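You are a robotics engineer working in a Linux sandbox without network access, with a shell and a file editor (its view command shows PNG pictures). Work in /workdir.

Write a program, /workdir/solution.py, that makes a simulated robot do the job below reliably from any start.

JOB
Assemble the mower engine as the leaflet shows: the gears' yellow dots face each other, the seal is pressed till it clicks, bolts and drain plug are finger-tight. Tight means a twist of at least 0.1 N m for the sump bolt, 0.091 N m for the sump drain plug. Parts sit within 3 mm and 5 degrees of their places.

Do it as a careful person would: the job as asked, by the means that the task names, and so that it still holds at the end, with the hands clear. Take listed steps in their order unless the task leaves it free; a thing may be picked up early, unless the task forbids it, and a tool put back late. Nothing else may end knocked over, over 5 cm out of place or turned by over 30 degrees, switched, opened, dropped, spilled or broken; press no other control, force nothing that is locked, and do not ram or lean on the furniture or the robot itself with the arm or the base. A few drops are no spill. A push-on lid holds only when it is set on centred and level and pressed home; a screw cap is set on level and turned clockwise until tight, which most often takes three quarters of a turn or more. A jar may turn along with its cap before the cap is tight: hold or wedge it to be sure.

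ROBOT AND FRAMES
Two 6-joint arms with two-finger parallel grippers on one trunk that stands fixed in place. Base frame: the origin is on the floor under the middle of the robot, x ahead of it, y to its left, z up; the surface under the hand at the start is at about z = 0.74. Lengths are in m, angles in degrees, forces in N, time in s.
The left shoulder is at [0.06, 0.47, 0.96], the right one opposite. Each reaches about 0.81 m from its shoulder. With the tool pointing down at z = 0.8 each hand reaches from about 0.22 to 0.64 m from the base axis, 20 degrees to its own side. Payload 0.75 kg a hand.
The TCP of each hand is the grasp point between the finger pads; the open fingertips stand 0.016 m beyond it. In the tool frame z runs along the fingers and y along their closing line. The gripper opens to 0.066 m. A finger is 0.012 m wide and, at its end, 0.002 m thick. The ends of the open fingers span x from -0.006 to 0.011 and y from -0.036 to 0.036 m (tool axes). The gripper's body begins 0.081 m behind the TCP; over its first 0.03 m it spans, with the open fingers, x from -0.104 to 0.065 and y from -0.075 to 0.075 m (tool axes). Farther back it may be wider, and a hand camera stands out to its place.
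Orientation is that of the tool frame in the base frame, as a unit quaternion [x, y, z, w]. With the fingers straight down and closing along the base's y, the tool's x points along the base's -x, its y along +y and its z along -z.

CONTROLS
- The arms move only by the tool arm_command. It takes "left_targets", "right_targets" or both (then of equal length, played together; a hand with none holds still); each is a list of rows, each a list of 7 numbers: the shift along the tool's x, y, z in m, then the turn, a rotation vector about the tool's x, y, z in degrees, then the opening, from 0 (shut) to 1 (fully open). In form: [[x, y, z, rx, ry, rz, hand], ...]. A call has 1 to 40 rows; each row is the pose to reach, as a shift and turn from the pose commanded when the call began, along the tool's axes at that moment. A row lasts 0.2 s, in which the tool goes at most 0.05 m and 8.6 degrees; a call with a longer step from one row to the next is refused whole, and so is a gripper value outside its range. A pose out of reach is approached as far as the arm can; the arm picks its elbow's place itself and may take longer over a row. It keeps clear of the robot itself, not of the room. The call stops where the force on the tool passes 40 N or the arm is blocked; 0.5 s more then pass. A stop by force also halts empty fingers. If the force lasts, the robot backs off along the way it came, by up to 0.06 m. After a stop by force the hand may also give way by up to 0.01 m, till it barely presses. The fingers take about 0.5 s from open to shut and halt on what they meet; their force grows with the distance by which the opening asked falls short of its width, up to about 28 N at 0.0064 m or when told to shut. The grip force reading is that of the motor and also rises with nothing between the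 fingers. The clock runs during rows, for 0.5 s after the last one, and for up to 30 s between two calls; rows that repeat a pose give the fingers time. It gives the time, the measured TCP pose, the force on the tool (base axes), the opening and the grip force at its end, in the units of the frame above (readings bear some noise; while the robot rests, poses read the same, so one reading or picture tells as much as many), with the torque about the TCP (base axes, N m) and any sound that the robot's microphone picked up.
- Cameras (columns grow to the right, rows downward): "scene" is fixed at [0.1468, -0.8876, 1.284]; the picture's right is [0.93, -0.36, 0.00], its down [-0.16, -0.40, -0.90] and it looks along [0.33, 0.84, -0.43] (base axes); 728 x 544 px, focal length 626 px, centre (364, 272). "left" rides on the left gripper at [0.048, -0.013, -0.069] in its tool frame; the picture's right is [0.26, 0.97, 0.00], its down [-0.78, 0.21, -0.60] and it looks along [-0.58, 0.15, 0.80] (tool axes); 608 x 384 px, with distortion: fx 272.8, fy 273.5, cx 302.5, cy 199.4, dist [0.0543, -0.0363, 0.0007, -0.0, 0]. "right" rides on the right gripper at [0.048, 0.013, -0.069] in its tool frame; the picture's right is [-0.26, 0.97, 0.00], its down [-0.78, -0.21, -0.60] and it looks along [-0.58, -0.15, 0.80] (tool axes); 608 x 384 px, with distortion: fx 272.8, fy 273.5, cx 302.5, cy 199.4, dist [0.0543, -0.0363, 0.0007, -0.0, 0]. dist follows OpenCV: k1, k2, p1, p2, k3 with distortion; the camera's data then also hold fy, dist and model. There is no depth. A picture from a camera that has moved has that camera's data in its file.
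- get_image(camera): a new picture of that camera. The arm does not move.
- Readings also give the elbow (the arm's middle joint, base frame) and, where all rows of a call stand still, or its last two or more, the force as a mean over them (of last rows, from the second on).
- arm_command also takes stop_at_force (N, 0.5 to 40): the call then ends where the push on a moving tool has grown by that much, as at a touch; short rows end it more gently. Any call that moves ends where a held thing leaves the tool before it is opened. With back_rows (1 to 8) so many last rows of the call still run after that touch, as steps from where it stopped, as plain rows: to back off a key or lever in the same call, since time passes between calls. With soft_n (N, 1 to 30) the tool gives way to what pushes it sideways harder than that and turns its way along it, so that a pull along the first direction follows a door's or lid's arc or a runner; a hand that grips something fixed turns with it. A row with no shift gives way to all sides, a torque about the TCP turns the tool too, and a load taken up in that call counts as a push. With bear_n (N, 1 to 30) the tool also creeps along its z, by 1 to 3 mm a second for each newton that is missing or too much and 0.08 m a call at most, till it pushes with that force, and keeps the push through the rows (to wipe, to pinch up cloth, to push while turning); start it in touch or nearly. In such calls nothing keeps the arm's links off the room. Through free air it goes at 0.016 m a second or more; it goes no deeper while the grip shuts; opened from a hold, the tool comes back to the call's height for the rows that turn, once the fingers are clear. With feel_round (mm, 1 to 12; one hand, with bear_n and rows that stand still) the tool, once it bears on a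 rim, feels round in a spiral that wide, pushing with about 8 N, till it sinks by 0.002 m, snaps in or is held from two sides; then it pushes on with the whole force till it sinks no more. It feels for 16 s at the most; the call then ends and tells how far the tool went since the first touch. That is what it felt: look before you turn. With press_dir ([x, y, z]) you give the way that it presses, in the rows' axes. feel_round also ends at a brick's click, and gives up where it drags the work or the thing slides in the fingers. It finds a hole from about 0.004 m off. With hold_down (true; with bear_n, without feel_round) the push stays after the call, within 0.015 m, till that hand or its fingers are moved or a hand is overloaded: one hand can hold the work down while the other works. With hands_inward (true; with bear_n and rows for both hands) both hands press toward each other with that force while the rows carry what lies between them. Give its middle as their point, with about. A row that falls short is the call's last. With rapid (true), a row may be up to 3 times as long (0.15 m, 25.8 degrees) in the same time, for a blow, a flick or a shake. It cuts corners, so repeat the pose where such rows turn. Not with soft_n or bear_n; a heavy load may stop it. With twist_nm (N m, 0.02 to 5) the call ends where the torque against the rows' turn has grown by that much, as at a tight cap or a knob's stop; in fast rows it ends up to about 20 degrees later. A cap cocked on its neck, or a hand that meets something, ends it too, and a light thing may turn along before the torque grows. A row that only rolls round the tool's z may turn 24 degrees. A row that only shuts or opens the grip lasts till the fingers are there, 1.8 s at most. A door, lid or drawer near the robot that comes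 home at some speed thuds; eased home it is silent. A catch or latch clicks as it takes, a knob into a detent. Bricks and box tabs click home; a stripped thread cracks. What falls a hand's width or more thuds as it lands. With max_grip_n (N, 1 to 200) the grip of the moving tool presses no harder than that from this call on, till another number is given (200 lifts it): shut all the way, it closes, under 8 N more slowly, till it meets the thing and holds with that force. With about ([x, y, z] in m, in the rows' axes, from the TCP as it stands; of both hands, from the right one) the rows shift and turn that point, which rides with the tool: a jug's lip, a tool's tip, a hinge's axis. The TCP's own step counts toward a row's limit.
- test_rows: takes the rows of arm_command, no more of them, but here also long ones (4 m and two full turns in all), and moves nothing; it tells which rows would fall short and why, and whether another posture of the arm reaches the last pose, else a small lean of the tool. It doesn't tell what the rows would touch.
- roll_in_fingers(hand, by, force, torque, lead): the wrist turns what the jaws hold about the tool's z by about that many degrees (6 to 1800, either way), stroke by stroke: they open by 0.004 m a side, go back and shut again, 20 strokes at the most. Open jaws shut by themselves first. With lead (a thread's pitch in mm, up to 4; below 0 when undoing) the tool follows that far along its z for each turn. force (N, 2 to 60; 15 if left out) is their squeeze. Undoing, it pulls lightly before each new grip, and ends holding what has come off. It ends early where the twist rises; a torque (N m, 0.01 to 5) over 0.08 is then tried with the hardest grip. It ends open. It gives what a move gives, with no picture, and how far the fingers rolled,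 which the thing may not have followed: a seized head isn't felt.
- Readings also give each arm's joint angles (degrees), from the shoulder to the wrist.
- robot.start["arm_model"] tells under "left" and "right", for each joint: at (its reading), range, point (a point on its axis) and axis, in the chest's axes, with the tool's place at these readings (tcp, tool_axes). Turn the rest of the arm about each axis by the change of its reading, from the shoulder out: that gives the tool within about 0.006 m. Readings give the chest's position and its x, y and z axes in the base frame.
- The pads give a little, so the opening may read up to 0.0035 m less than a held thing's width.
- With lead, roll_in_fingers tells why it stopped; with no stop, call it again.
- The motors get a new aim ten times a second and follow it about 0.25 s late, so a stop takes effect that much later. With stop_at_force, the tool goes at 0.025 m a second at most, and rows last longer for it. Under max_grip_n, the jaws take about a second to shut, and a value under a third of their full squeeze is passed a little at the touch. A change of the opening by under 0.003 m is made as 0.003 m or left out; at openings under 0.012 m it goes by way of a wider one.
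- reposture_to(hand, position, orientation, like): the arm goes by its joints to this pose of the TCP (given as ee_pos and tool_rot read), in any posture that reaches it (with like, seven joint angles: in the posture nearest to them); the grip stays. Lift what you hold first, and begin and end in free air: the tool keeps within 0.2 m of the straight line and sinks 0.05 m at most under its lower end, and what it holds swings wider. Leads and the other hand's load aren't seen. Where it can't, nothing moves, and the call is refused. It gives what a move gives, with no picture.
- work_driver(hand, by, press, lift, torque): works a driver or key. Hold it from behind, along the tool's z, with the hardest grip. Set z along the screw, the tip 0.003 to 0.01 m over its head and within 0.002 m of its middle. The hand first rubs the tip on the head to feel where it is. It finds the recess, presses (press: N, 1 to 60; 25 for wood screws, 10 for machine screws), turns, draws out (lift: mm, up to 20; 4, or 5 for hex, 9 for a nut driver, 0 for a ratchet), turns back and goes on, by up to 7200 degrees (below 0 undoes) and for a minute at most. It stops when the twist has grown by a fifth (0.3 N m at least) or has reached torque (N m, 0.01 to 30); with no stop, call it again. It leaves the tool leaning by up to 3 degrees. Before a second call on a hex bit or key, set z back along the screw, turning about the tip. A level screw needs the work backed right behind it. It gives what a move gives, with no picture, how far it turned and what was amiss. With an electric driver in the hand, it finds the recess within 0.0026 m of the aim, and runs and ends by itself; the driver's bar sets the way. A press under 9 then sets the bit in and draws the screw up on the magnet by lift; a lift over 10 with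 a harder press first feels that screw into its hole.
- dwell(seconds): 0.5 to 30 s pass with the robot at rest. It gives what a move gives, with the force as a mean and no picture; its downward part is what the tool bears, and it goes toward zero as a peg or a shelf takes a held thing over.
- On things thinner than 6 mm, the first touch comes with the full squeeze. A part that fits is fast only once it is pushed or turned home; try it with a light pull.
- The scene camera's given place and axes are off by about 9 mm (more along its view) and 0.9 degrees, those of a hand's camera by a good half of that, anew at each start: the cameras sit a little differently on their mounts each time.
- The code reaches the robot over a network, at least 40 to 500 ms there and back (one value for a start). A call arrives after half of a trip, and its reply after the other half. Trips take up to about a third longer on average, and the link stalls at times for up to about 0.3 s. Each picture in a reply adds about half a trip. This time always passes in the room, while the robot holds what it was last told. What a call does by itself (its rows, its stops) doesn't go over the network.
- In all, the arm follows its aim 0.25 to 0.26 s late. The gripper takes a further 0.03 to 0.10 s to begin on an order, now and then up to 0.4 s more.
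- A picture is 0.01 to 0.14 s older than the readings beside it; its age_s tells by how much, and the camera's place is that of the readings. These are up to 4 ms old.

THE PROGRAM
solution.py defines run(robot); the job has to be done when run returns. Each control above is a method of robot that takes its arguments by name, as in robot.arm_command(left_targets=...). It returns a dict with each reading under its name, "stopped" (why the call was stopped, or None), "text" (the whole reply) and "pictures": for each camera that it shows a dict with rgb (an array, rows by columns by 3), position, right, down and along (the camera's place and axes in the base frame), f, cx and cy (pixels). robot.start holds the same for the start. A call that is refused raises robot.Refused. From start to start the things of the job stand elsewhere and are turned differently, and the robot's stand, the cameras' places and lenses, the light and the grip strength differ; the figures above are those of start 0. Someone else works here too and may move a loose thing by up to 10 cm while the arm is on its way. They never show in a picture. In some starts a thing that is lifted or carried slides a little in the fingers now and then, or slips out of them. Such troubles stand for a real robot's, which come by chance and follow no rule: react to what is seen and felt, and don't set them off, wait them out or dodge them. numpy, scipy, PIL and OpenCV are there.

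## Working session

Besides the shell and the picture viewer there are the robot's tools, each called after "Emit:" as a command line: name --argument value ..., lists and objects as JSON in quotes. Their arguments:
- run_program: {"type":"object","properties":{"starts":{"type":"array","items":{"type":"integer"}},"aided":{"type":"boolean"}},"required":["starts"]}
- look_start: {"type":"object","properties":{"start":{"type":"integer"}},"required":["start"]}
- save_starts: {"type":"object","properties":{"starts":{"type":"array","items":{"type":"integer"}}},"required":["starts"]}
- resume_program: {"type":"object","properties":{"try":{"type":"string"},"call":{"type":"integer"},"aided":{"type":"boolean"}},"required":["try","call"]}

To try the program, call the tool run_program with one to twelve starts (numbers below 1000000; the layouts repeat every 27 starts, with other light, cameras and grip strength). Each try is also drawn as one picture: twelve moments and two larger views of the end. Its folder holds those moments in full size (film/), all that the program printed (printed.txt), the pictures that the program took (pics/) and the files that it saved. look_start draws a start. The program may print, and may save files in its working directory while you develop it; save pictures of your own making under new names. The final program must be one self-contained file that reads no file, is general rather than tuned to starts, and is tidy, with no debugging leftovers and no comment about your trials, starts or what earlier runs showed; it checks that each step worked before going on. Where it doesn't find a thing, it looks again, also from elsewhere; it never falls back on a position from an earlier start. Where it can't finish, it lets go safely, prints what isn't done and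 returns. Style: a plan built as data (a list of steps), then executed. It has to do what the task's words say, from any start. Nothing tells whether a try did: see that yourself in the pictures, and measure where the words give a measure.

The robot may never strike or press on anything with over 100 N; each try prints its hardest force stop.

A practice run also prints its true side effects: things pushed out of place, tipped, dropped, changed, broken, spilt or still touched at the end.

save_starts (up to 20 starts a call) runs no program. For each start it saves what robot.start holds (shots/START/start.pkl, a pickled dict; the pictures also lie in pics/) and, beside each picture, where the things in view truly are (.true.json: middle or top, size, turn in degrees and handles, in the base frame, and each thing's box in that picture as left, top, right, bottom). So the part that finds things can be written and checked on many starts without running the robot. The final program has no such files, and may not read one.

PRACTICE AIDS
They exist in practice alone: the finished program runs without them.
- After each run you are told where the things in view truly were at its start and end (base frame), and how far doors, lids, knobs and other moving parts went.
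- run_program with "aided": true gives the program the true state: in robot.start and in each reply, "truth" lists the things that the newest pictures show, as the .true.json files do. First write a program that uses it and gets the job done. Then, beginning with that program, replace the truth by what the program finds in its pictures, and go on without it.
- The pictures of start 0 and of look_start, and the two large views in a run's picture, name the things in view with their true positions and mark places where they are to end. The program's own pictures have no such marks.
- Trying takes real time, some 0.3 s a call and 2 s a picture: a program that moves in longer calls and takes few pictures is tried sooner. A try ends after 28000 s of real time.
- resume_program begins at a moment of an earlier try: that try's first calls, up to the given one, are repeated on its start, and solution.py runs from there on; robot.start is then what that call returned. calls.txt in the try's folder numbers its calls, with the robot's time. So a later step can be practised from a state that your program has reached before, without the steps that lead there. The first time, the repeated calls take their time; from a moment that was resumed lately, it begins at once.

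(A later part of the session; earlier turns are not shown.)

View /workdir/v/leaf0.png

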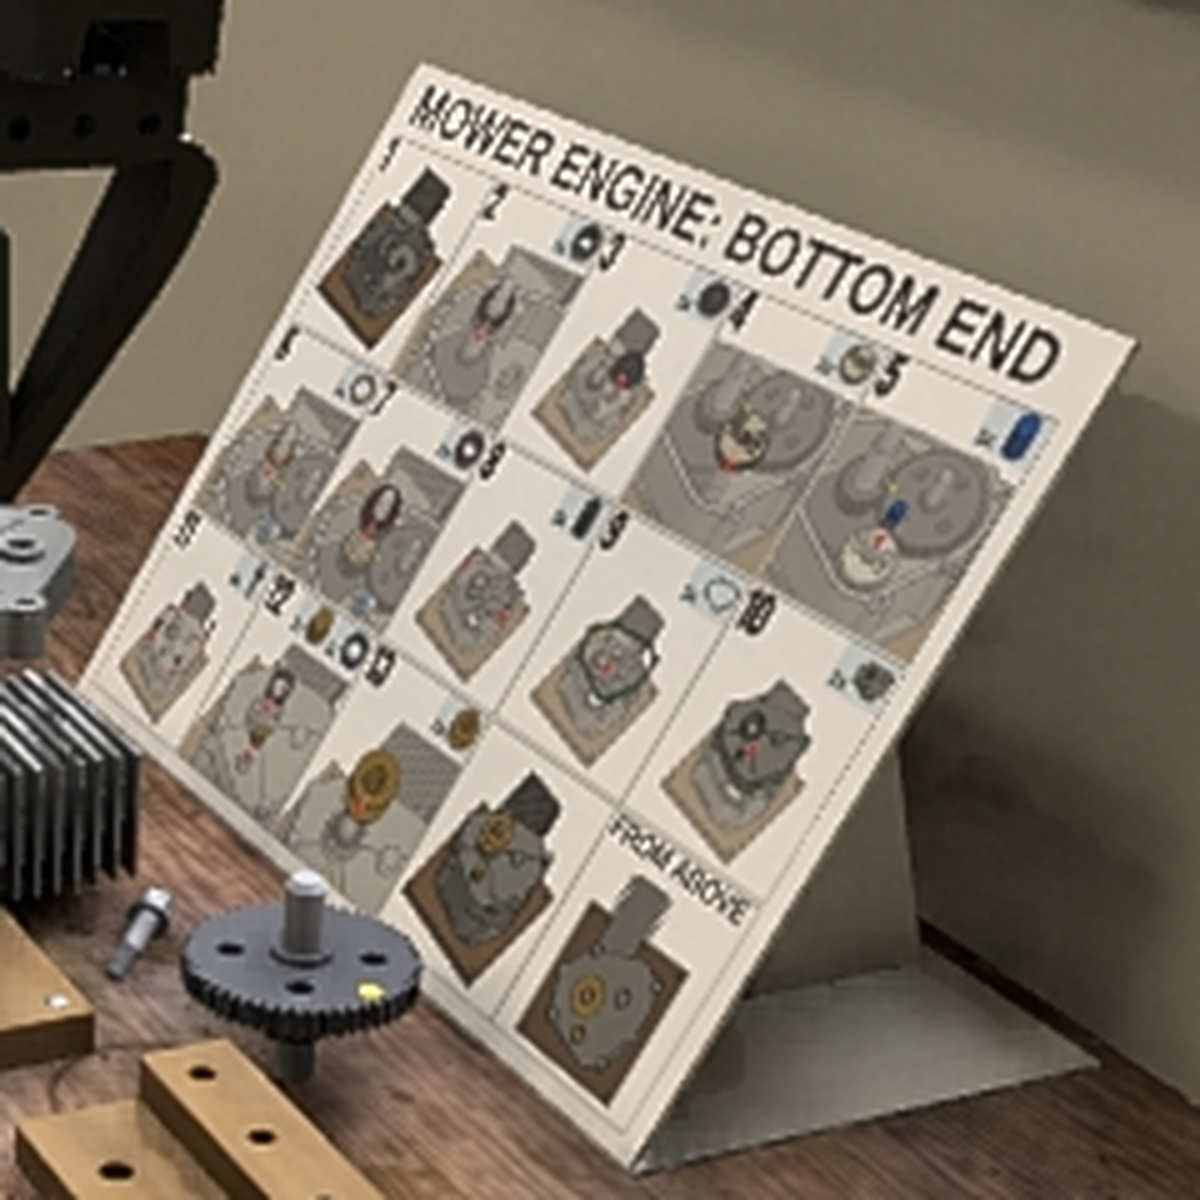

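View /workdir/v/tab0.png

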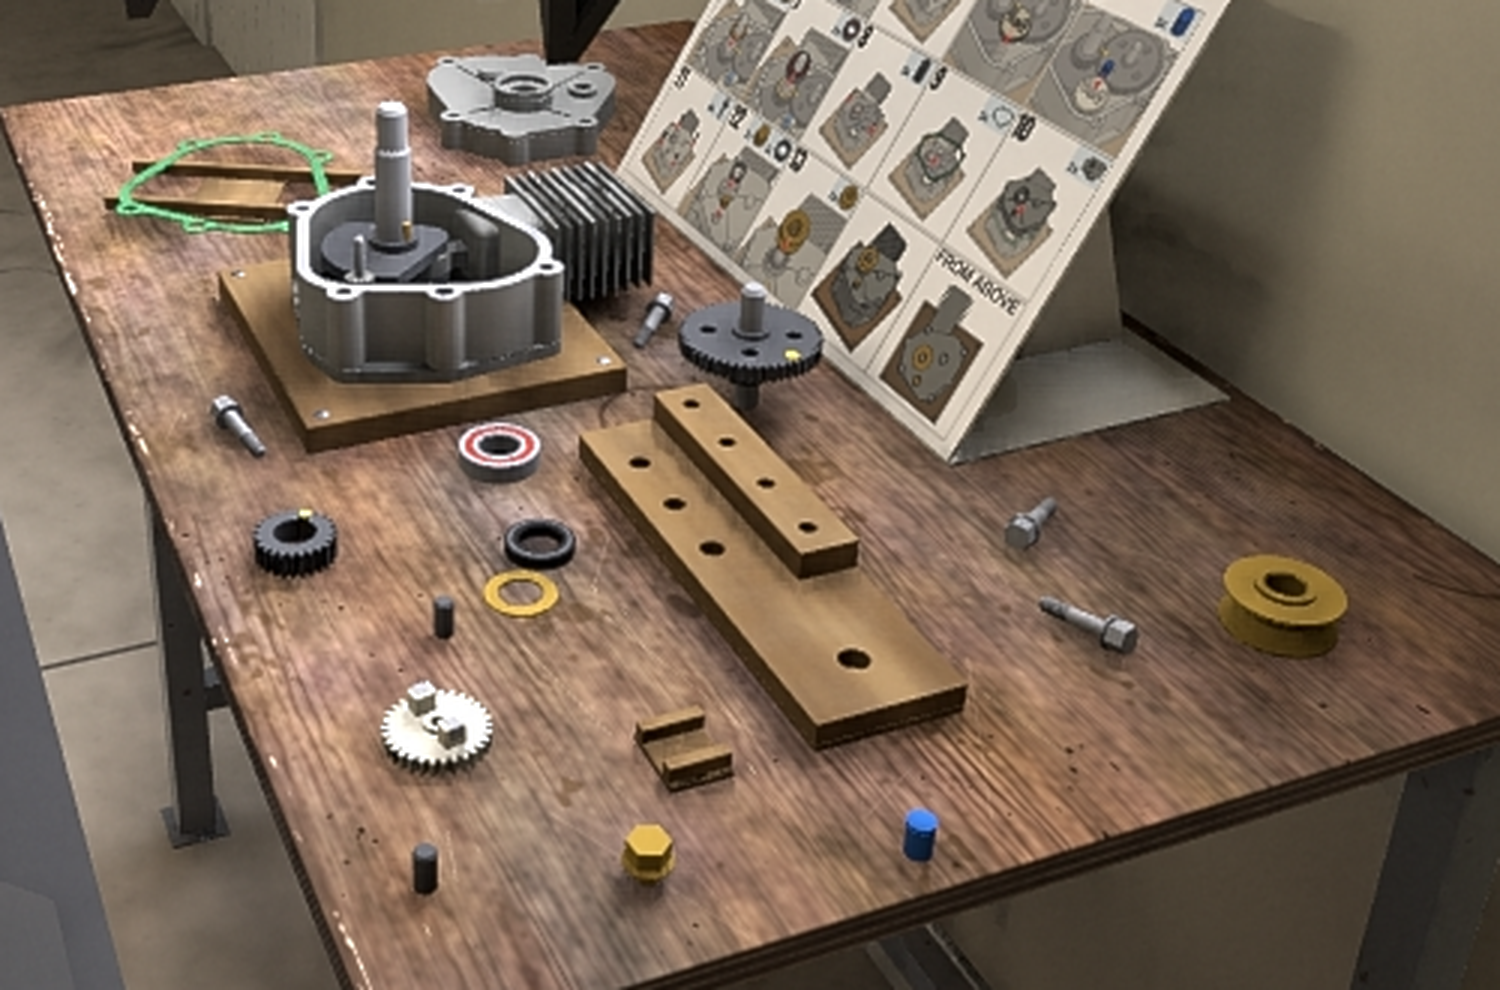

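View /workdir/v/m1.png

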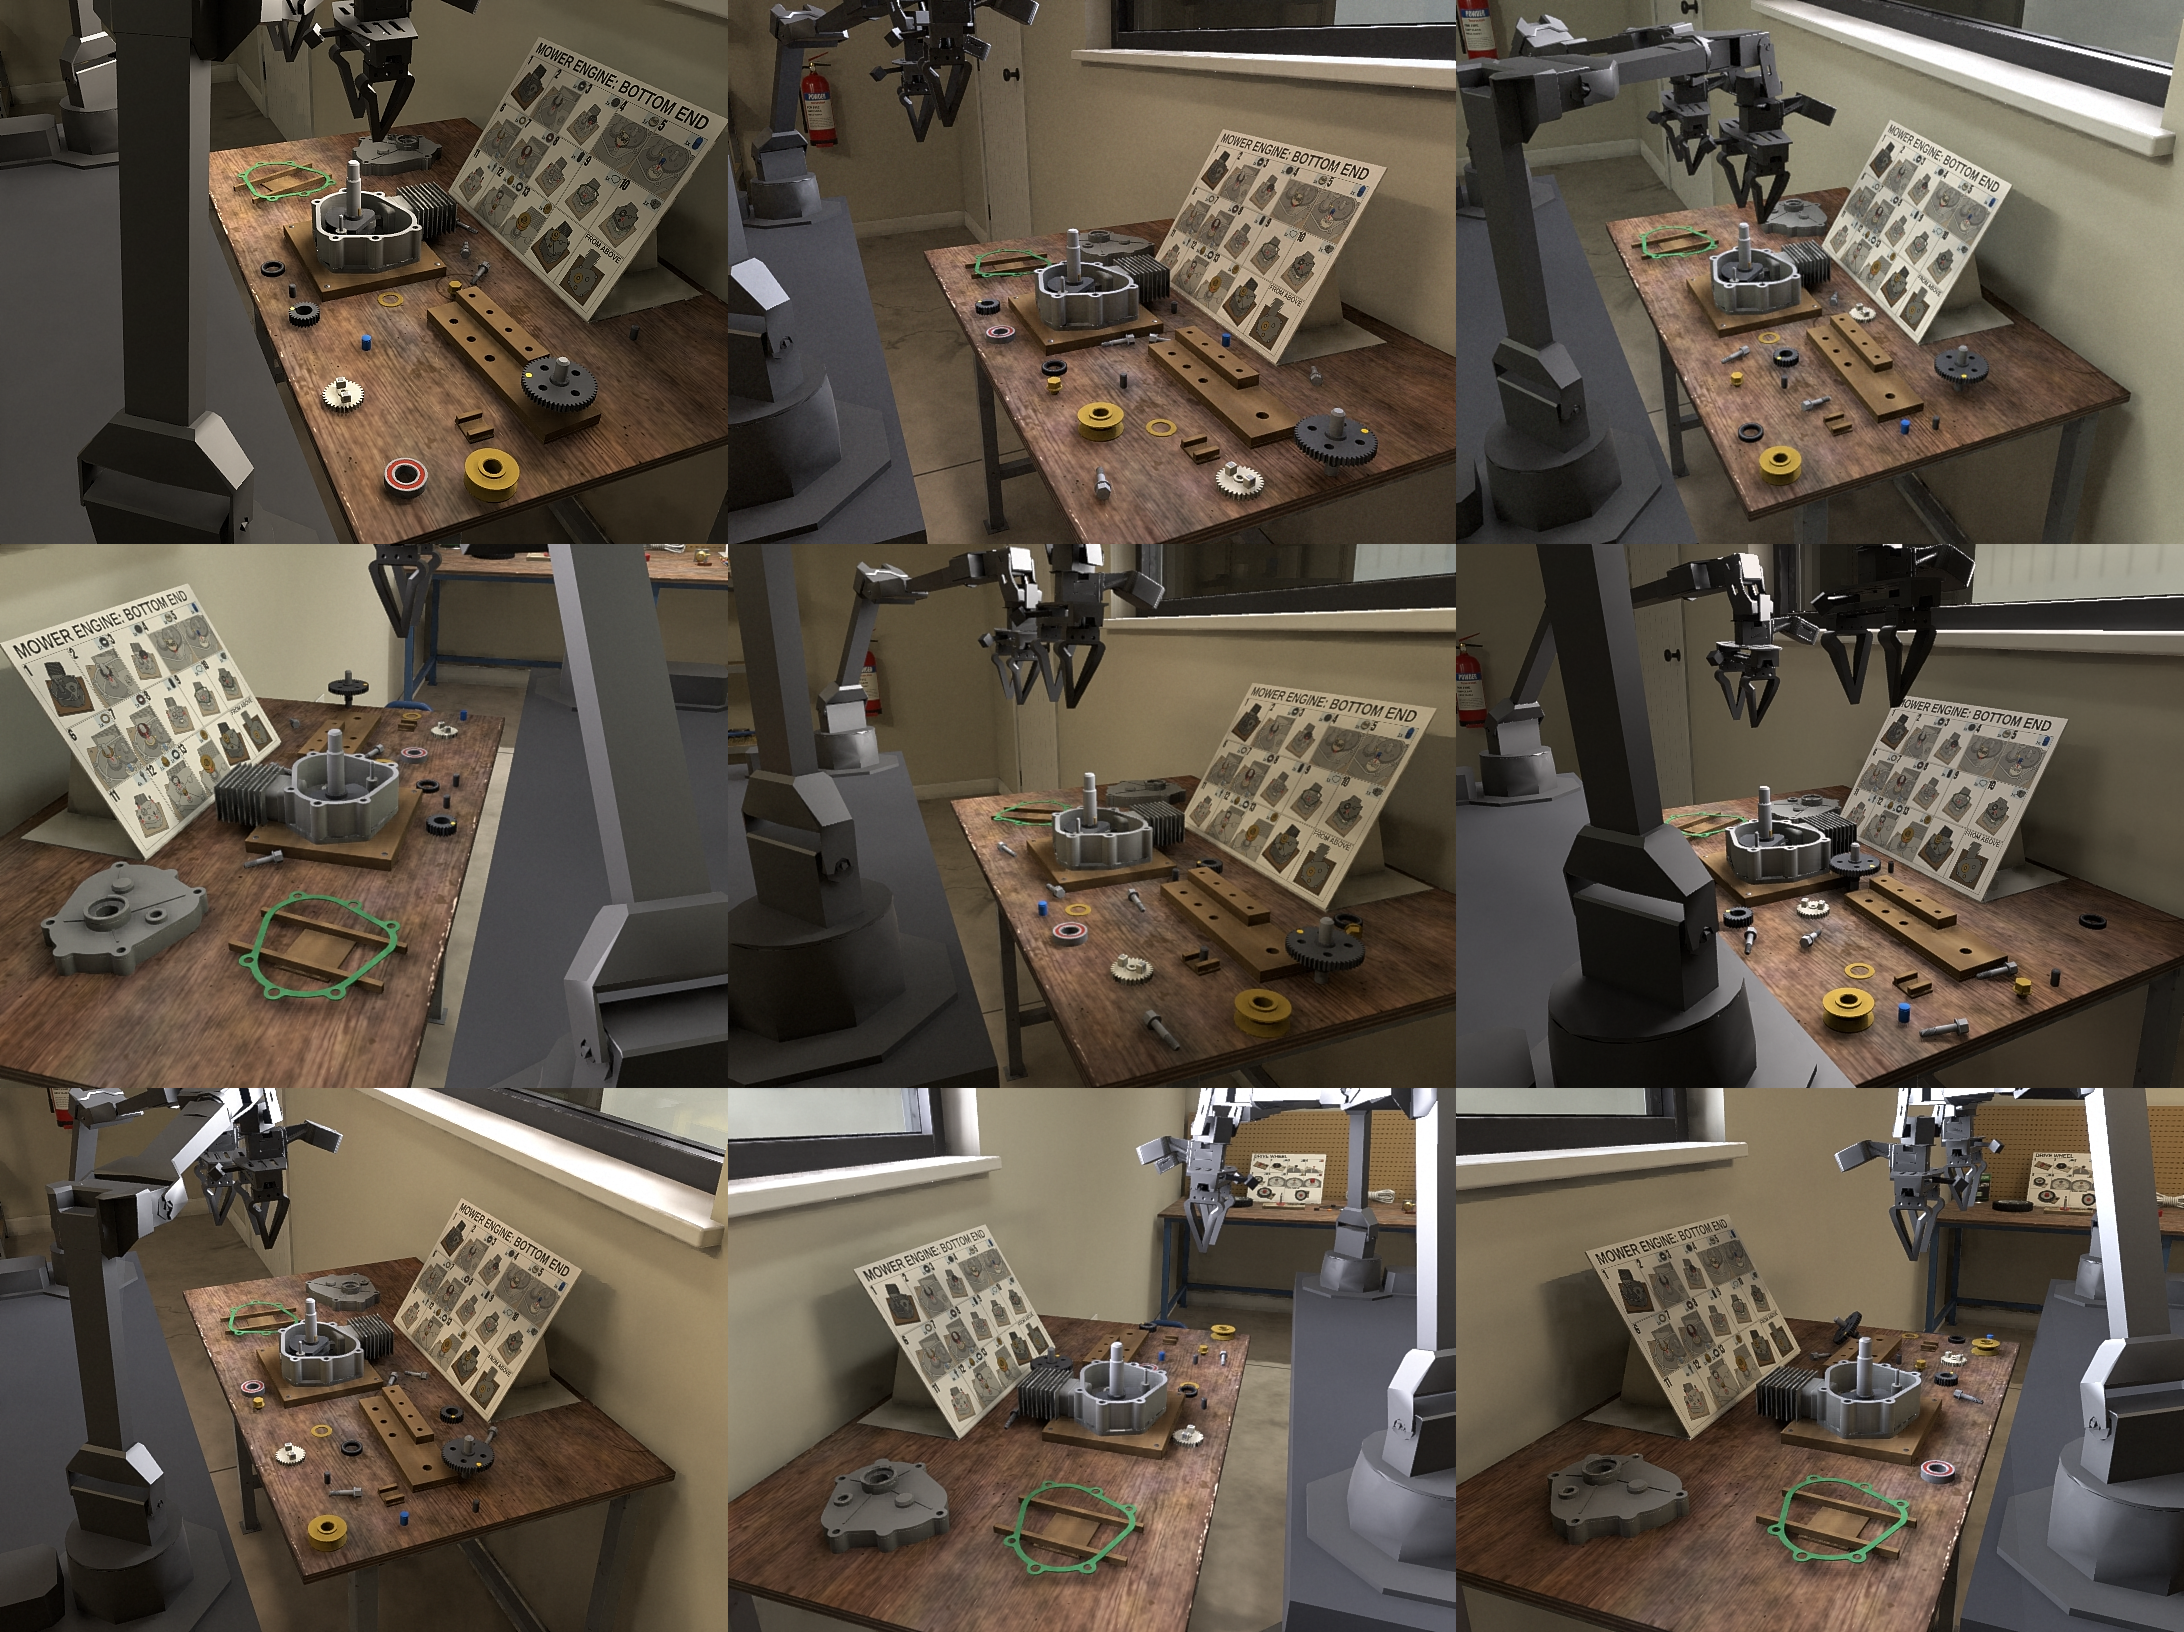

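```bash
cd /workdir; python3 -c "
from PIL import Image
for k,o in ((2,10),(3,18)):
    W=Image.new('RGB',(728*3,544*3))
    for i in range(9):
        W.paste(Image.open(f'shots/{i+o}/pics/000_scene.png'),((i%3)*728,(i//3)*544))
    W.save(f'v/m{k}.png')
"
python3 -c "
import json,glob,collections
D=collections.defaultdict(list)
for s in range(27):
    seen={}
    for c in ['scene','left','right']:
        for t in json.load(open(f'shots/{s}/pics/000_{c}.true.json'))['things']:
            seen[(t['name'],tuple(t['centre']))]=t
    for t in seen.values(): D[t['name']].append((s,t['centre'],t['yaw'],t['tilt'],t['size']))
for n,l in D.items():
    print(n,len(l),l[0][4])
    print('   '+'; '.join(f'{s}:{c[0]:.3f},{c[1]:.3f},{c[2]:.3f},{y:.0f},{t}' for s,c,y,t,_ in l))
"
```

```text
timing gear 27 [0.038, 0.038, 0.014]
   0:0.321,-0.130,0.747,56,0; 1:0.268,-0.020,0.747,146,0; 2:0.366,0.011,0.747,128,0; 3:0.431,-0.200,0.747,-153,0; 4:0.260,-0.108,0.747,165,0; 5:0.601,-0.142,0.747,157,0; 6:0.278,-0.077,0.747,128,0; 7:0.618,-0.174,0.747,-110,0; 8:0.502,-0.300,0.747,-29,0; 9:0.318,-0.110,0.747,-114,0; 10:0.308,-0.041,0.747,-95,0; 11:0.311,0.130,0.747,-68,0; 12:0.315,0.076,0.747,-104,0; 13:0.356,-0.068,0.747,-91,0; 14:0.354,-0.015,0.747,-43,0; 15:0.314,0.118,0.747,-176,0; 16:0.362,-0.029,0.747,-113,0; 17:0.419,-0.081,0.747,10,0; 18:0.438,-0.105,0.747,-134,0; 19:0.618,-0.257,0.747,175,0; 20:0.278,0.084,0.747,60,0; 21:0.326,0.133,0.747,-81,0; 22:0.317,-0.010,0.747,172,0; 23:0.272,-0.090,0.747,-15,0; 24:0.624,0.161,0.747,30,0; 25:0.325,-0.293,0.747,-128,0; 26:0.613,-0.134,0.747,131,0
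camshaft 27 [0.077, 0.077, 0.076]
   0:0.602,-0.079,0.778,105,0; 1:0.479,-0.296,0.783,-35,0; 2:0.592,-0.572,0.778,169,0; 3:0.643,-0.378,0.778,62,0; 4:0.522,-0.570,0.778,16,0; 5:0.554,-0.473,0.778,-76,0; 6:0.482,-0.058,0.778,109,0; 7:0.564,-0.330,0.778,91,0; 8:0.606,0.061,0.778,91,0; 9:0.551,-0.264,0.769,-72,50; 10:0.709,-0.293,0.778,-25,0; 11:0.583,0.076,0.778,155,0; 12:0.451,-0.193,0.769,39,50; 13:0.636,-0.264,0.778,152,0; 14:0.529,-0.210,0.783,-39,0; 15:0.575,-0.094,0.778,-120,0; 16:0.477,-0.220,0.783,-40,0; 17:0.564,-0.369,0.778,19,0; 18:0.582,-0.364,0.778,162,0; 19:0.716,-0.349,0.778,-129,0; 20:0.535,-0.142,0.778,-161,0; 21:0.608,-0.072,0.778,-93,0; 22:0.595,-0.469,0.778,147,0; 23:0.477,-0.470,0.783,-40,0; 24:0.527,-0.120,0.783,-40,0; 25:0.623,-0.592,0.778,-3,0; 26:0.552,-0.387,0.778,-34,0
governor gear 27 [0.043, 0.043, 0.019]
   0:0.340,-0.286,0.749,101,0; 1:0.266,-0.188,0.749,84,0; 2:0.492,-0.551,0.749,103,0; 3:0.609,-0.122,0.749,91,0; 4:0.314,-0.467,0.749,124,0; 5:0.366,-0.385,0.749,124,0; 6:0.384,-0.101,0.749,-48,0; 7:0.322,-0.185,0.749,-92,0; 8:0.325,0.194,0.749,80,0; 9:0.324,-0.218,0.749,-23,0; 10:0.327,-0.219,0.749,57,0; 11:0.367,-0.202,0.749,39,0; 12:0.592,-0.532,0.749,99,0; 13:0.460,-0.356,0.749,14,0; 14:0.608,0.105,0.749,-157,0; 15:0.313,-0.214,0.749,164,0; 16:0.548,0.049,0.749,-18,0; 17:0.444,-0.229,0.749,-7,0; 18:0.309,-0.058,0.749,162,0; 19:0.411,-0.219,0.749,62,0; 20:0.380,-0.005,0.749,179,0; 21:0.355,-0.250,0.749,85,0; 22:0.383,-0.251,0.749,-88,0; 23:0.292,-0.501,0.749,76,0; 24:0.324,-0.039,0.749,173,0; 25:0.371,-0.577,0.749,-101,0; 26:0.315,-0.203,0.749,-171,0
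governor sleeve 27 [0.012, 0.012, 0.018]
   0:0.498,-0.420,0.749,20,0; 1:0.324,-0.109,0.749,46,0; 2:0.657,-0.268,0.749,-7,0; 3:0.516,-0.434,0.749,118,0; 4:0.291,-0.554,0.749,112,0; 5:0.312,-0.197,0.749,48,0; 6:0.339,-0.381,0.749,82,0; 7:0.431,-0.394,0.749,-49,0; 8:0.432,-0.123,0.749,92,0; 9:0.276,-0.367,0.749,100,0; 10:0.621,-0.147,0.749,-141,0; 11:0.727,-0.228,0.749,-6,0; 12:0.362,-0.273,0.749,-64,0; 13:0.325,-0.381,0.749,155,0; 14:0.301,-0.005,0.749,-30,0; 15:0.394,-0.058,0.749,-141,0; 16:0.304,0.008,0.749,-176,0; 17:0.391,-0.324,0.749,133,0; 18:0.414,-0.241,0.749,-97,0; 19:0.322,-0.151,0.749,139,0; 20:0.257,-0.024,0.749,-42,0; 21:0.457,-0.137,0.749,-143,0; 22:0.294,-0.246,0.749,-71,0; 23:0.571,-0.349,0.749,-157,0; 24:0.324,0.222,0.749,-37,0; 25:0.300,-0.145,0.749,148,0; 26:0.412,-0.411,0.749,35,0
thrust washer 27 [0.035, 0.035, 0.002]
   0:0.413,-0.202,0.741,61,0; 1:0.394,-0.019,0.741,170,0; 2:0.468,-0.425,0.741,-84,0; 3:0.430,-0.125,0.741,-10,0; 4:0.389,-0.548,0.741,93,0; 5:0.361,-0.204,0.741,-53,0; 6:0.352,-0.274,0.741,156,0; 7:0.392,-0.131,0.741,80,0; 8:0.355,-0.007,0.741,-42,0; 9:0.441,-0.351,0.741,64,0; 10:0.432,-0.187,0.741,-28,0; 11:0.438,-0.040,0.753,-51,0; 12:0.340,-0.193,0.741,47,0; 13:0.378,-0.148,0.741,-40,0; 14:0.442,-0.018,0.741,10,0; 15:0.670,-0.311,0.741,-1,0; 16:0.278,-0.040,0.741,5,0; 17:0.314,-0.139,0.741,-79,0; 18:0.323,-0.233,0.741,135,0; 19:0.408,-0.112,0.753,-151,0; 20:0.451,-0.262,0.741,-79,0; 21:0.429,-0.199,0.753,-149,7; 22:0.374,-0.323,0.741,-71,0; 23:0.279,-0.436,0.741,-63,0; 24:0.399,0.062,0.753,-132,0; 25:0.397,-0.336,0.741,-47,0; 26:0.411,-0.085,0.741,68,0
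ball bearing 27 [0.042, 0.042, 0.012]
   0:0.447,-0.086,0.746,23,0; 1:0.285,-0.327,0.746,-164,0; 2:0.358,-0.104,0.746,103,0; 3:0.534,0.173,0.746,-38,0; 4:0.345,-0.343,0.746,-87,0; 5:0.326,-0.277,0.746,-65,0; 6:0.264,0.163,0.746,-12,0; 7:0.314,0.038,0.746,-105,0; 8:0.446,-0.048,0.746,5,0; 9:0.264,0.228,0.746,-122,0; 10:0.575,-0.033,0.746,162,0; 11:0.433,-0.035,0.746,-90,0; 12:0.619,-0.267,0.746,-174,0; 13:0.589,0.002,0.746,58,0; 14:0.410,-0.132,0.746,139,0; 15:0.365,-0.142,0.746,162,0; 16:0.272,-0.111,0.746,-4,0; 17:0.347,-0.214,0.746,52,0; 18:0.307,0.057,0.746,84,0; 19:0.409,-0.119,0.746,-88,0; 20:0.323,-0.231,0.746,-90,0; 21:0.423,-0.182,0.746,-91,0; 22:0.424,-0.179,0.746,-16,0; 23:0.379,-0.546,0.746,10,0; 24:0.403,0.057,0.746,-90,0; 25:0.308,-0.052,0.746,20,0; 26:0.318,-0.022,0.746,30,0
dowel pin 54 [0.01, 0.01, 0.02]
   0:0.307,-0.367,0.750,51,0; 0:0.368,-0.218,0.750,77,0; 1:0.655,-0.212,0.750,-88,0; 1:0.268,0.037,0.750,-26,0; 2:0.468,-0.319,0.750,141,0; 2:0.646,-0.129,0.750,-119,0; 3:0.559,-0.444,0.750,126,0; 3:0.401,-0.267,0.750,-92,0; 4:0.264,-0.176,0.750,145,0; 4:0.262,-0.252,0.750,12,0; 5:0.531,-0.162,0.750,-13,0; 5:0.451,-0.397,0.754,94,0; 6:0.531,-0.411,0.750,-6,0; 6:0.573,-0.027,0.750,175,0; 7:0.539,-0.408,0.750,111,0; 7:0.357,-0.267,0.750,-9,0; 8:0.362,-0.124,0.750,36,0; 8:0.317,0.076,0.750,60,0; 9:0.420,-0.173,0.750,-155,0; 9:0.531,0.019,0.750,159,0; 10:0.588,-0.159,0.750,-167,0; 10:0.420,-0.279,0.750,51,0; 11:0.491,0.028,0.750,140,0; 11:0.397,0.029,0.750,97,0; 12:0.313,-0.140,0.750,-167,0; 12:0.664,-0.342,0.750,-42,0; 13:0.305,0.178,0.750,-106,0; 13:0.306,-0.012,0.750,57,0; 14:0.302,-0.243,0.750,70,0; 14:0.337,-0.235,0.750,-74,0; 15:0.502,-0.316,0.750,87,0; 15:0.439,-0.076,0.750,-130,0; 16:0.399,-0.159,0.750,-112,0; 16:0.347,-0.281,0.750,-114,0; 17:0.417,-0.284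,0.750,127,0; 17:0.306,-0.317,0.750,-116,0; 18:0.619,-0.181,0.750,16,0; 18:0.602,-0.111,0.750,-156,0; 19:0.586,-0.149,0.750,-93,0; 19:0.381,-0.053,0.750,-140,0; 20:0.450,0.081,0.750,-59,0; 20:0.566,0.217,0.750,-103,0; 21:0.310,0.055,0.750,-141,0; 21:0.299,-0.205,0.750,-10,0; 22:0.589,-0.323,0.750,-128,0; 22:0.466,-0.283,0.750,173,0; 23:0.573,-0.206,0.750,107,0; 23:0.563,-0.295,0.750,-83,0; 24:0.566,0.161,0.750,132,0; 24:0.461,0.047,0.750,-120,0; 25:0.297,-0.381,0.750,-100,0; 25:0.591,-0.355,0.750,145,0; 26:0.440,-0.228,0.750,-159,0; 26:0.733,-0.239,0.750,-43,0
sump gasket 27 [0.177, 0.149, 0.002]
   0:0.400,0.309,0.755,-119,0; 1:0.347,0.395,0.755,-71,0; 2:0.457,0.203,0.755,-91,0; 3:0.377,0.305,0.755,-84,0; 4:0.339,0.195,0.755,-99,0; 5:0.414,0.235,0.755,-125,0; 6:0.377,0.357,0.755,-62,0; 7:0.398,0.311,0.755,-93,0; 8:0.425,0.470,0.755,-94,0; 9:0.348,0.392,0.755,-94,0; 10:0.373,0.307,0.755,-82,0; 11:0.401,0.445,0.755,-124,0; 12:0.460,0.202,0.755,-75,0; 13:0.393,0.336,0.755,-74,0; 14:0.380,0.432,0.755,-102,0; 15:0.398,0.389,0.755,-97,0; 16:0.358,0.464,0.755,-104,0; 17:0.456,0.326,0.755,-80,0; 18:0.418,0.305,0.755,-98,0; 19:0.393,0.276,0.755,-88,0; 20:0.334,0.506,0.755,-76,0; 21:0.403,0.326,0.755,-119,0; 22:0.392,0.180,0.755,-97,0; 23:0.408,0.134,0.755,-88,0; 24:0.393,0.540,0.755,-92,0; 25:0.436,0.102,0.755,-68,0; 26:0.424,0.287,0.755,-86,0
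sump cover 27 [0.177, 0.149, 0.041]
   0:0.642,0.371,0.760,68,0; 1:0.592,0.433,0.760,168,0; 2:0.669,0.211,0.760,-73,0; 3:0.664,0.330,0.760,-114,0; 4:0.558,0.199,0.760,-98,0; 5:0.678,0.283,0.760,149,0; 6:0.604,0.337,0.760,-173,0; 7:0.618,0.372,0.760,98,0; 8:0.670,0.490,0.760,131,0; 9:0.623,0.433,0.760,145,0; 10:0.613,0.315,0.760,9,0; 11:0.667,0.471,0.760,136,0; 12:0.685,0.273,0.760,-79,0; 13:0.645,0.458,0.760,118,0; 14:0.659,0.446,0.760,-140,0; 15:0.652,0.433,0.760,40,0; 16:0.579,0.442,0.760,17,0; 17:0.744,0.378,0.760,151,0; 18:0.637,0.349,0.760,151,0; 19:0.613,0.363,0.760,163,0; 20:0.559,0.491,0.760,-58,0; 21:0.713,0.369,0.760,-49,0; 22:0.606,0.261,0.760,-75,0; 23:0.610,0.227,0.760,-175,0; 24:0.574,0.437,0.760,-88,0; 25:0.684,0.167,0.760,147,0; 26:0.650,0.352,0.760,-95,0
drive pulley 27 [0.052, 0.052, 0.023]
   0:0.741,-0.351,0.751,-69,0; 1:0.365,-0.357,0.751,-158,0; 2:0.403,-0.397,0.751,83,0; 3:0.327,-0.439,0.751,175,0; 4:0.380,-0.256,0.751,173,0; 5:0.453,-0.511,0.751,-22,0; 6:0.290,-0.349,0.751,88,0; 7:0.318,-0.384,0.751,15,0; 8:0.327,-0.307,0.751,-166,0; 9:0.277,-0.305,0.751,172,0; 10:0.368,-0.375,0.751,-44,0; 11:0.370,-0.023,0.751,1,0; 12:0.322,-0.380,0.751,-141,0; 13:0.348,-0.319,0.751,129,0; 14:0.413,-0.302,0.751,114,0; 15:0.354,-0.306,0.751,75,0; 16:0.316,-0.212,0.751,-150,0; 17:0.431,-0.149,0.751,80,0; 18:0.337,-0.320,0.751,58,0; 19:0.362,-0.360,0.751,66,0; 20:0.290,-0.110,0.751,64,0; 21:0.368,-0.344,0.751,118,0; 22:0.349,-0.459,0.751,120,0; 23:0.365,-0.363,0.751,29,0; 24:0.615,0.043,0.751,-3,0; 25:0.340,-0.482,0.751,123,0; 26:0.387,-0.217,0.751,176,0
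oil seal 27 [0.035, 0.035, 0.008]
   0:0.436,-0.171,0.744,70,0; 1:0.258,0.113,0.744,-28,0; 2:0.400,-0.237,0.744,-160,0; 3:0.317,-0.353,0.744,-114,0; 4:0.302,-0.233,0.744,6,0; 5:0.674,-0.373,0.744,150,0; 6:0.703,-0.325,0.744,109,0; 7:0.422,-0.201,0.744,137,0; 8:0.353,0.026,0.745,-2,4; 9:0.342,-0.353,0.744,-94,0; 10:0.603,-0.214,0.744,-107,0; 11:0.346,-0.093,0.744,-24,0; 12:0.309,-0.054,0.744,150,0; 13:0.308,-0.239,0.744,-111,0; 14:0.615,-0.096,0.744,142,0; 15:0.577,0.075,0.744,-122,0; 16:0.476,0.038,0.744,-161,0; 17:0.593,-0.003,0.744,109,0; 18:0.359,-0.148,0.744,18,0; 19:0.296,-0.033,0.744,105,0; 20:0.575,0.031,0.744,-25,0; 21:0.354,-0.153,0.744,87,0; 22:0.333,-0.179,0.744,132,0; 23:0.562,-0.246,0.744,-90,0; 24:0.316,0.369,0.744,-109,0; 25:0.519,-0.600,0.744,164,0; 26:0.429,-0.282,0.744,-165,0
sump drain plug 26 [0.021, 0.021, 0.02]
   0:0.390,-0.393,0.750,127,0; 1:0.483,-0.041,0.750,-172,0; 2:0.379,-0.297,0.750,109,0; 3:0.337,-0.234,0.750,18,0; 4:0.540,-0.153,0.750,-6,0; 5:0.654,-0.406,0.750,56,104; 6:0.480,-0.410,0.750,68,0; 7:0.309,-0.024,0.750,34,0; 8:0.354,-0.178,0.750,174,0; 9:0.373,-0.150,0.750,-161,0; 10:0.300,0.060,0.750,-75,0; 11:0.622,-0.157,0.750,-25,0; 12:0.619,-0.143,0.750,101,0; 13:0.310,-0.124,0.750,-112,0; 14:0.300,-0.163,0.750,-99,0; 15:0.502,-0.366,0.750,-92,0; 16:0.289,0.136,0.750,-58,0; 17:0.620,-0.253,0.750,166,0; 18:0.424,-0.181,0.750,-86,0; 20:0.555,0.145,0.750,62,0; 21:0.664,-0.335,0.750,164,0; 22:0.588,-0.158,0.750,-81,0; 23:0.361,-0.213,0.750,142,0; 24:0.611,-0.046,0.750,88,0; 25:0.557,-0.225,0.750,-18,0; 26:0.423,-0.148,0.750,-72,0
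sump bolt 82 [0.017, 0.017, 0.049]
   0:0.679,-0.244,0.746,-24,82; 0:0.322,-0.012,0.746,-134,82; 0:0.650,-0.324,0.747,106,82; 1:0.537,-0.012,0.747,-143,82; 1:0.502,0.209,0.747,-70,82; 1:0.552,0.061,0.747,61,82; 2:0.710,-0.402,0.746,-1,82; 2:0.363,-0.495,0.746,129,82; 2:0.511,-0.204,0.747,164,82; 3:0.427,-0.329,0.746,-43,82; 3:0.452,0.155,0.746,-86,82; 3:0.357,-0.162,0.747,-169,82; 4:0.460,0.040,0.746,87,82; 4:0.415,-0.332,0.746,117,82; 4:0.594,-0.446,0.747,-59,82; 5:0.345,-0.137,0.746,154,82; 5:0.316,0.055,0.747,-68,82; 5:0.442,-0.220,0.747,-92,82; 6:0.359,-0.421,0.746,-147,82; 6:0.485,-0.364,0.746,-140,82; 6:0.263,-0.151,0.747,-120,82; 7:0.618,-0.025,0.747,128,82; 7:0.645,-0.261,0.747,-136,82; 7:0.561,-0.033,0.747,-131,82; 8:0.426,0.038,0.747,-27,82; 8:0.615,0.225,0.747,92,82; 8:0.308,-0.151,0.747,95,82; 9:0.555,0.068,0.747,-37,82; 9:0.567,-0.146,0.747,-119,82; 9:0.267,-0.038,0.747,171,82; 10:0.639,-0.046,0.746,67,82; 10:0.462,-0.053,0.747,175,82; 10:0.608,-0.314,0.747,55,82; 11:0.632,-0.029,0.747,27,82; 11:0.412,-0.111,0.746,-147,82; 11:0.302,0.023,0.747,21,82; 12:0.602,-0.333,0.746,17,82; 12:0.671,-0.399,0.747,60,82; 12:0.406,-0.315,0.747,87,82; 13:0.446,-0.021,0.746,-175,82; 13:0.323,0.081,0.746,-143,82; 13:0.465,-0.182,0.747,-123,82; 14:0.678,-0.284,0.746,-75,82; 14:0.367,-0.194,0.746,-70,82; 14:0.297,-0.078,0.747,-80,82; 15:0.639,0.082,0.746,-49,82; 15:0.614,0.000,0.747,-14,82; 15:0.677,-0.214,0.747,-138,82; 16:0.361,-0.100,0.746,-148,82; 16:0.462,0.305,0.747,-17,82; 16:0.422,-0.012,0.747,-116,82; 17:0.434,0.194,0.747,136,82; 17:0.335,-0.067,0.746,-102,82; 17:0.383,-0.384,0.747,0,82; 18:0.729,-0.269,0.746,-133,82; 18:0.303,-0.401,0.746,168,82; 18:0.371,-0.394,0.747,134,82; 19:0.294,-0.271,0.746,87,82; 19:0.501,-0.089,0.746,-62,82; 19:0.426,-0.282,0.747,24,82; 19:0.608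,-0.034,0.747,122,82; 20:0.286,0.173,0.746,128,82; 20:0.368,0.056,0.746,-156,82; 20:0.387,-0.247,0.747,134,82; 21:0.578,0.016,0.747,-134,82; 21:0.491,-0.070,0.746,-85,82; 21:0.601,-0.169,0.747,-123,82; 22:0.627,0.021,0.747,-67,82; 22:0.490,-0.177,0.746,114,82; 22:0.623,-0.247,0.747,27,82; 23:0.507,-0.130,0.746,40,82; 23:0.662,-0.421,0.747,144,82; 23:0.275,-0.326,0.747,-32,82; 24:0.310,-0.129,0.746,180,82; 24:0.381,-0.079,0.746,-166,82; 24:0.626,-0.148,0.747,30,82; 25:0.655,-0.499,0.746,-18,82; 25:0.404,-0.401,0.746,145,82; 25:0.481,-0.281,0.747,-14,82; 26:0.494,-0.058,0.746,-156,82; 26:0.315,-0.132,0.746,-101,82; 26:0.350,-0.325,0.747,100,82
```

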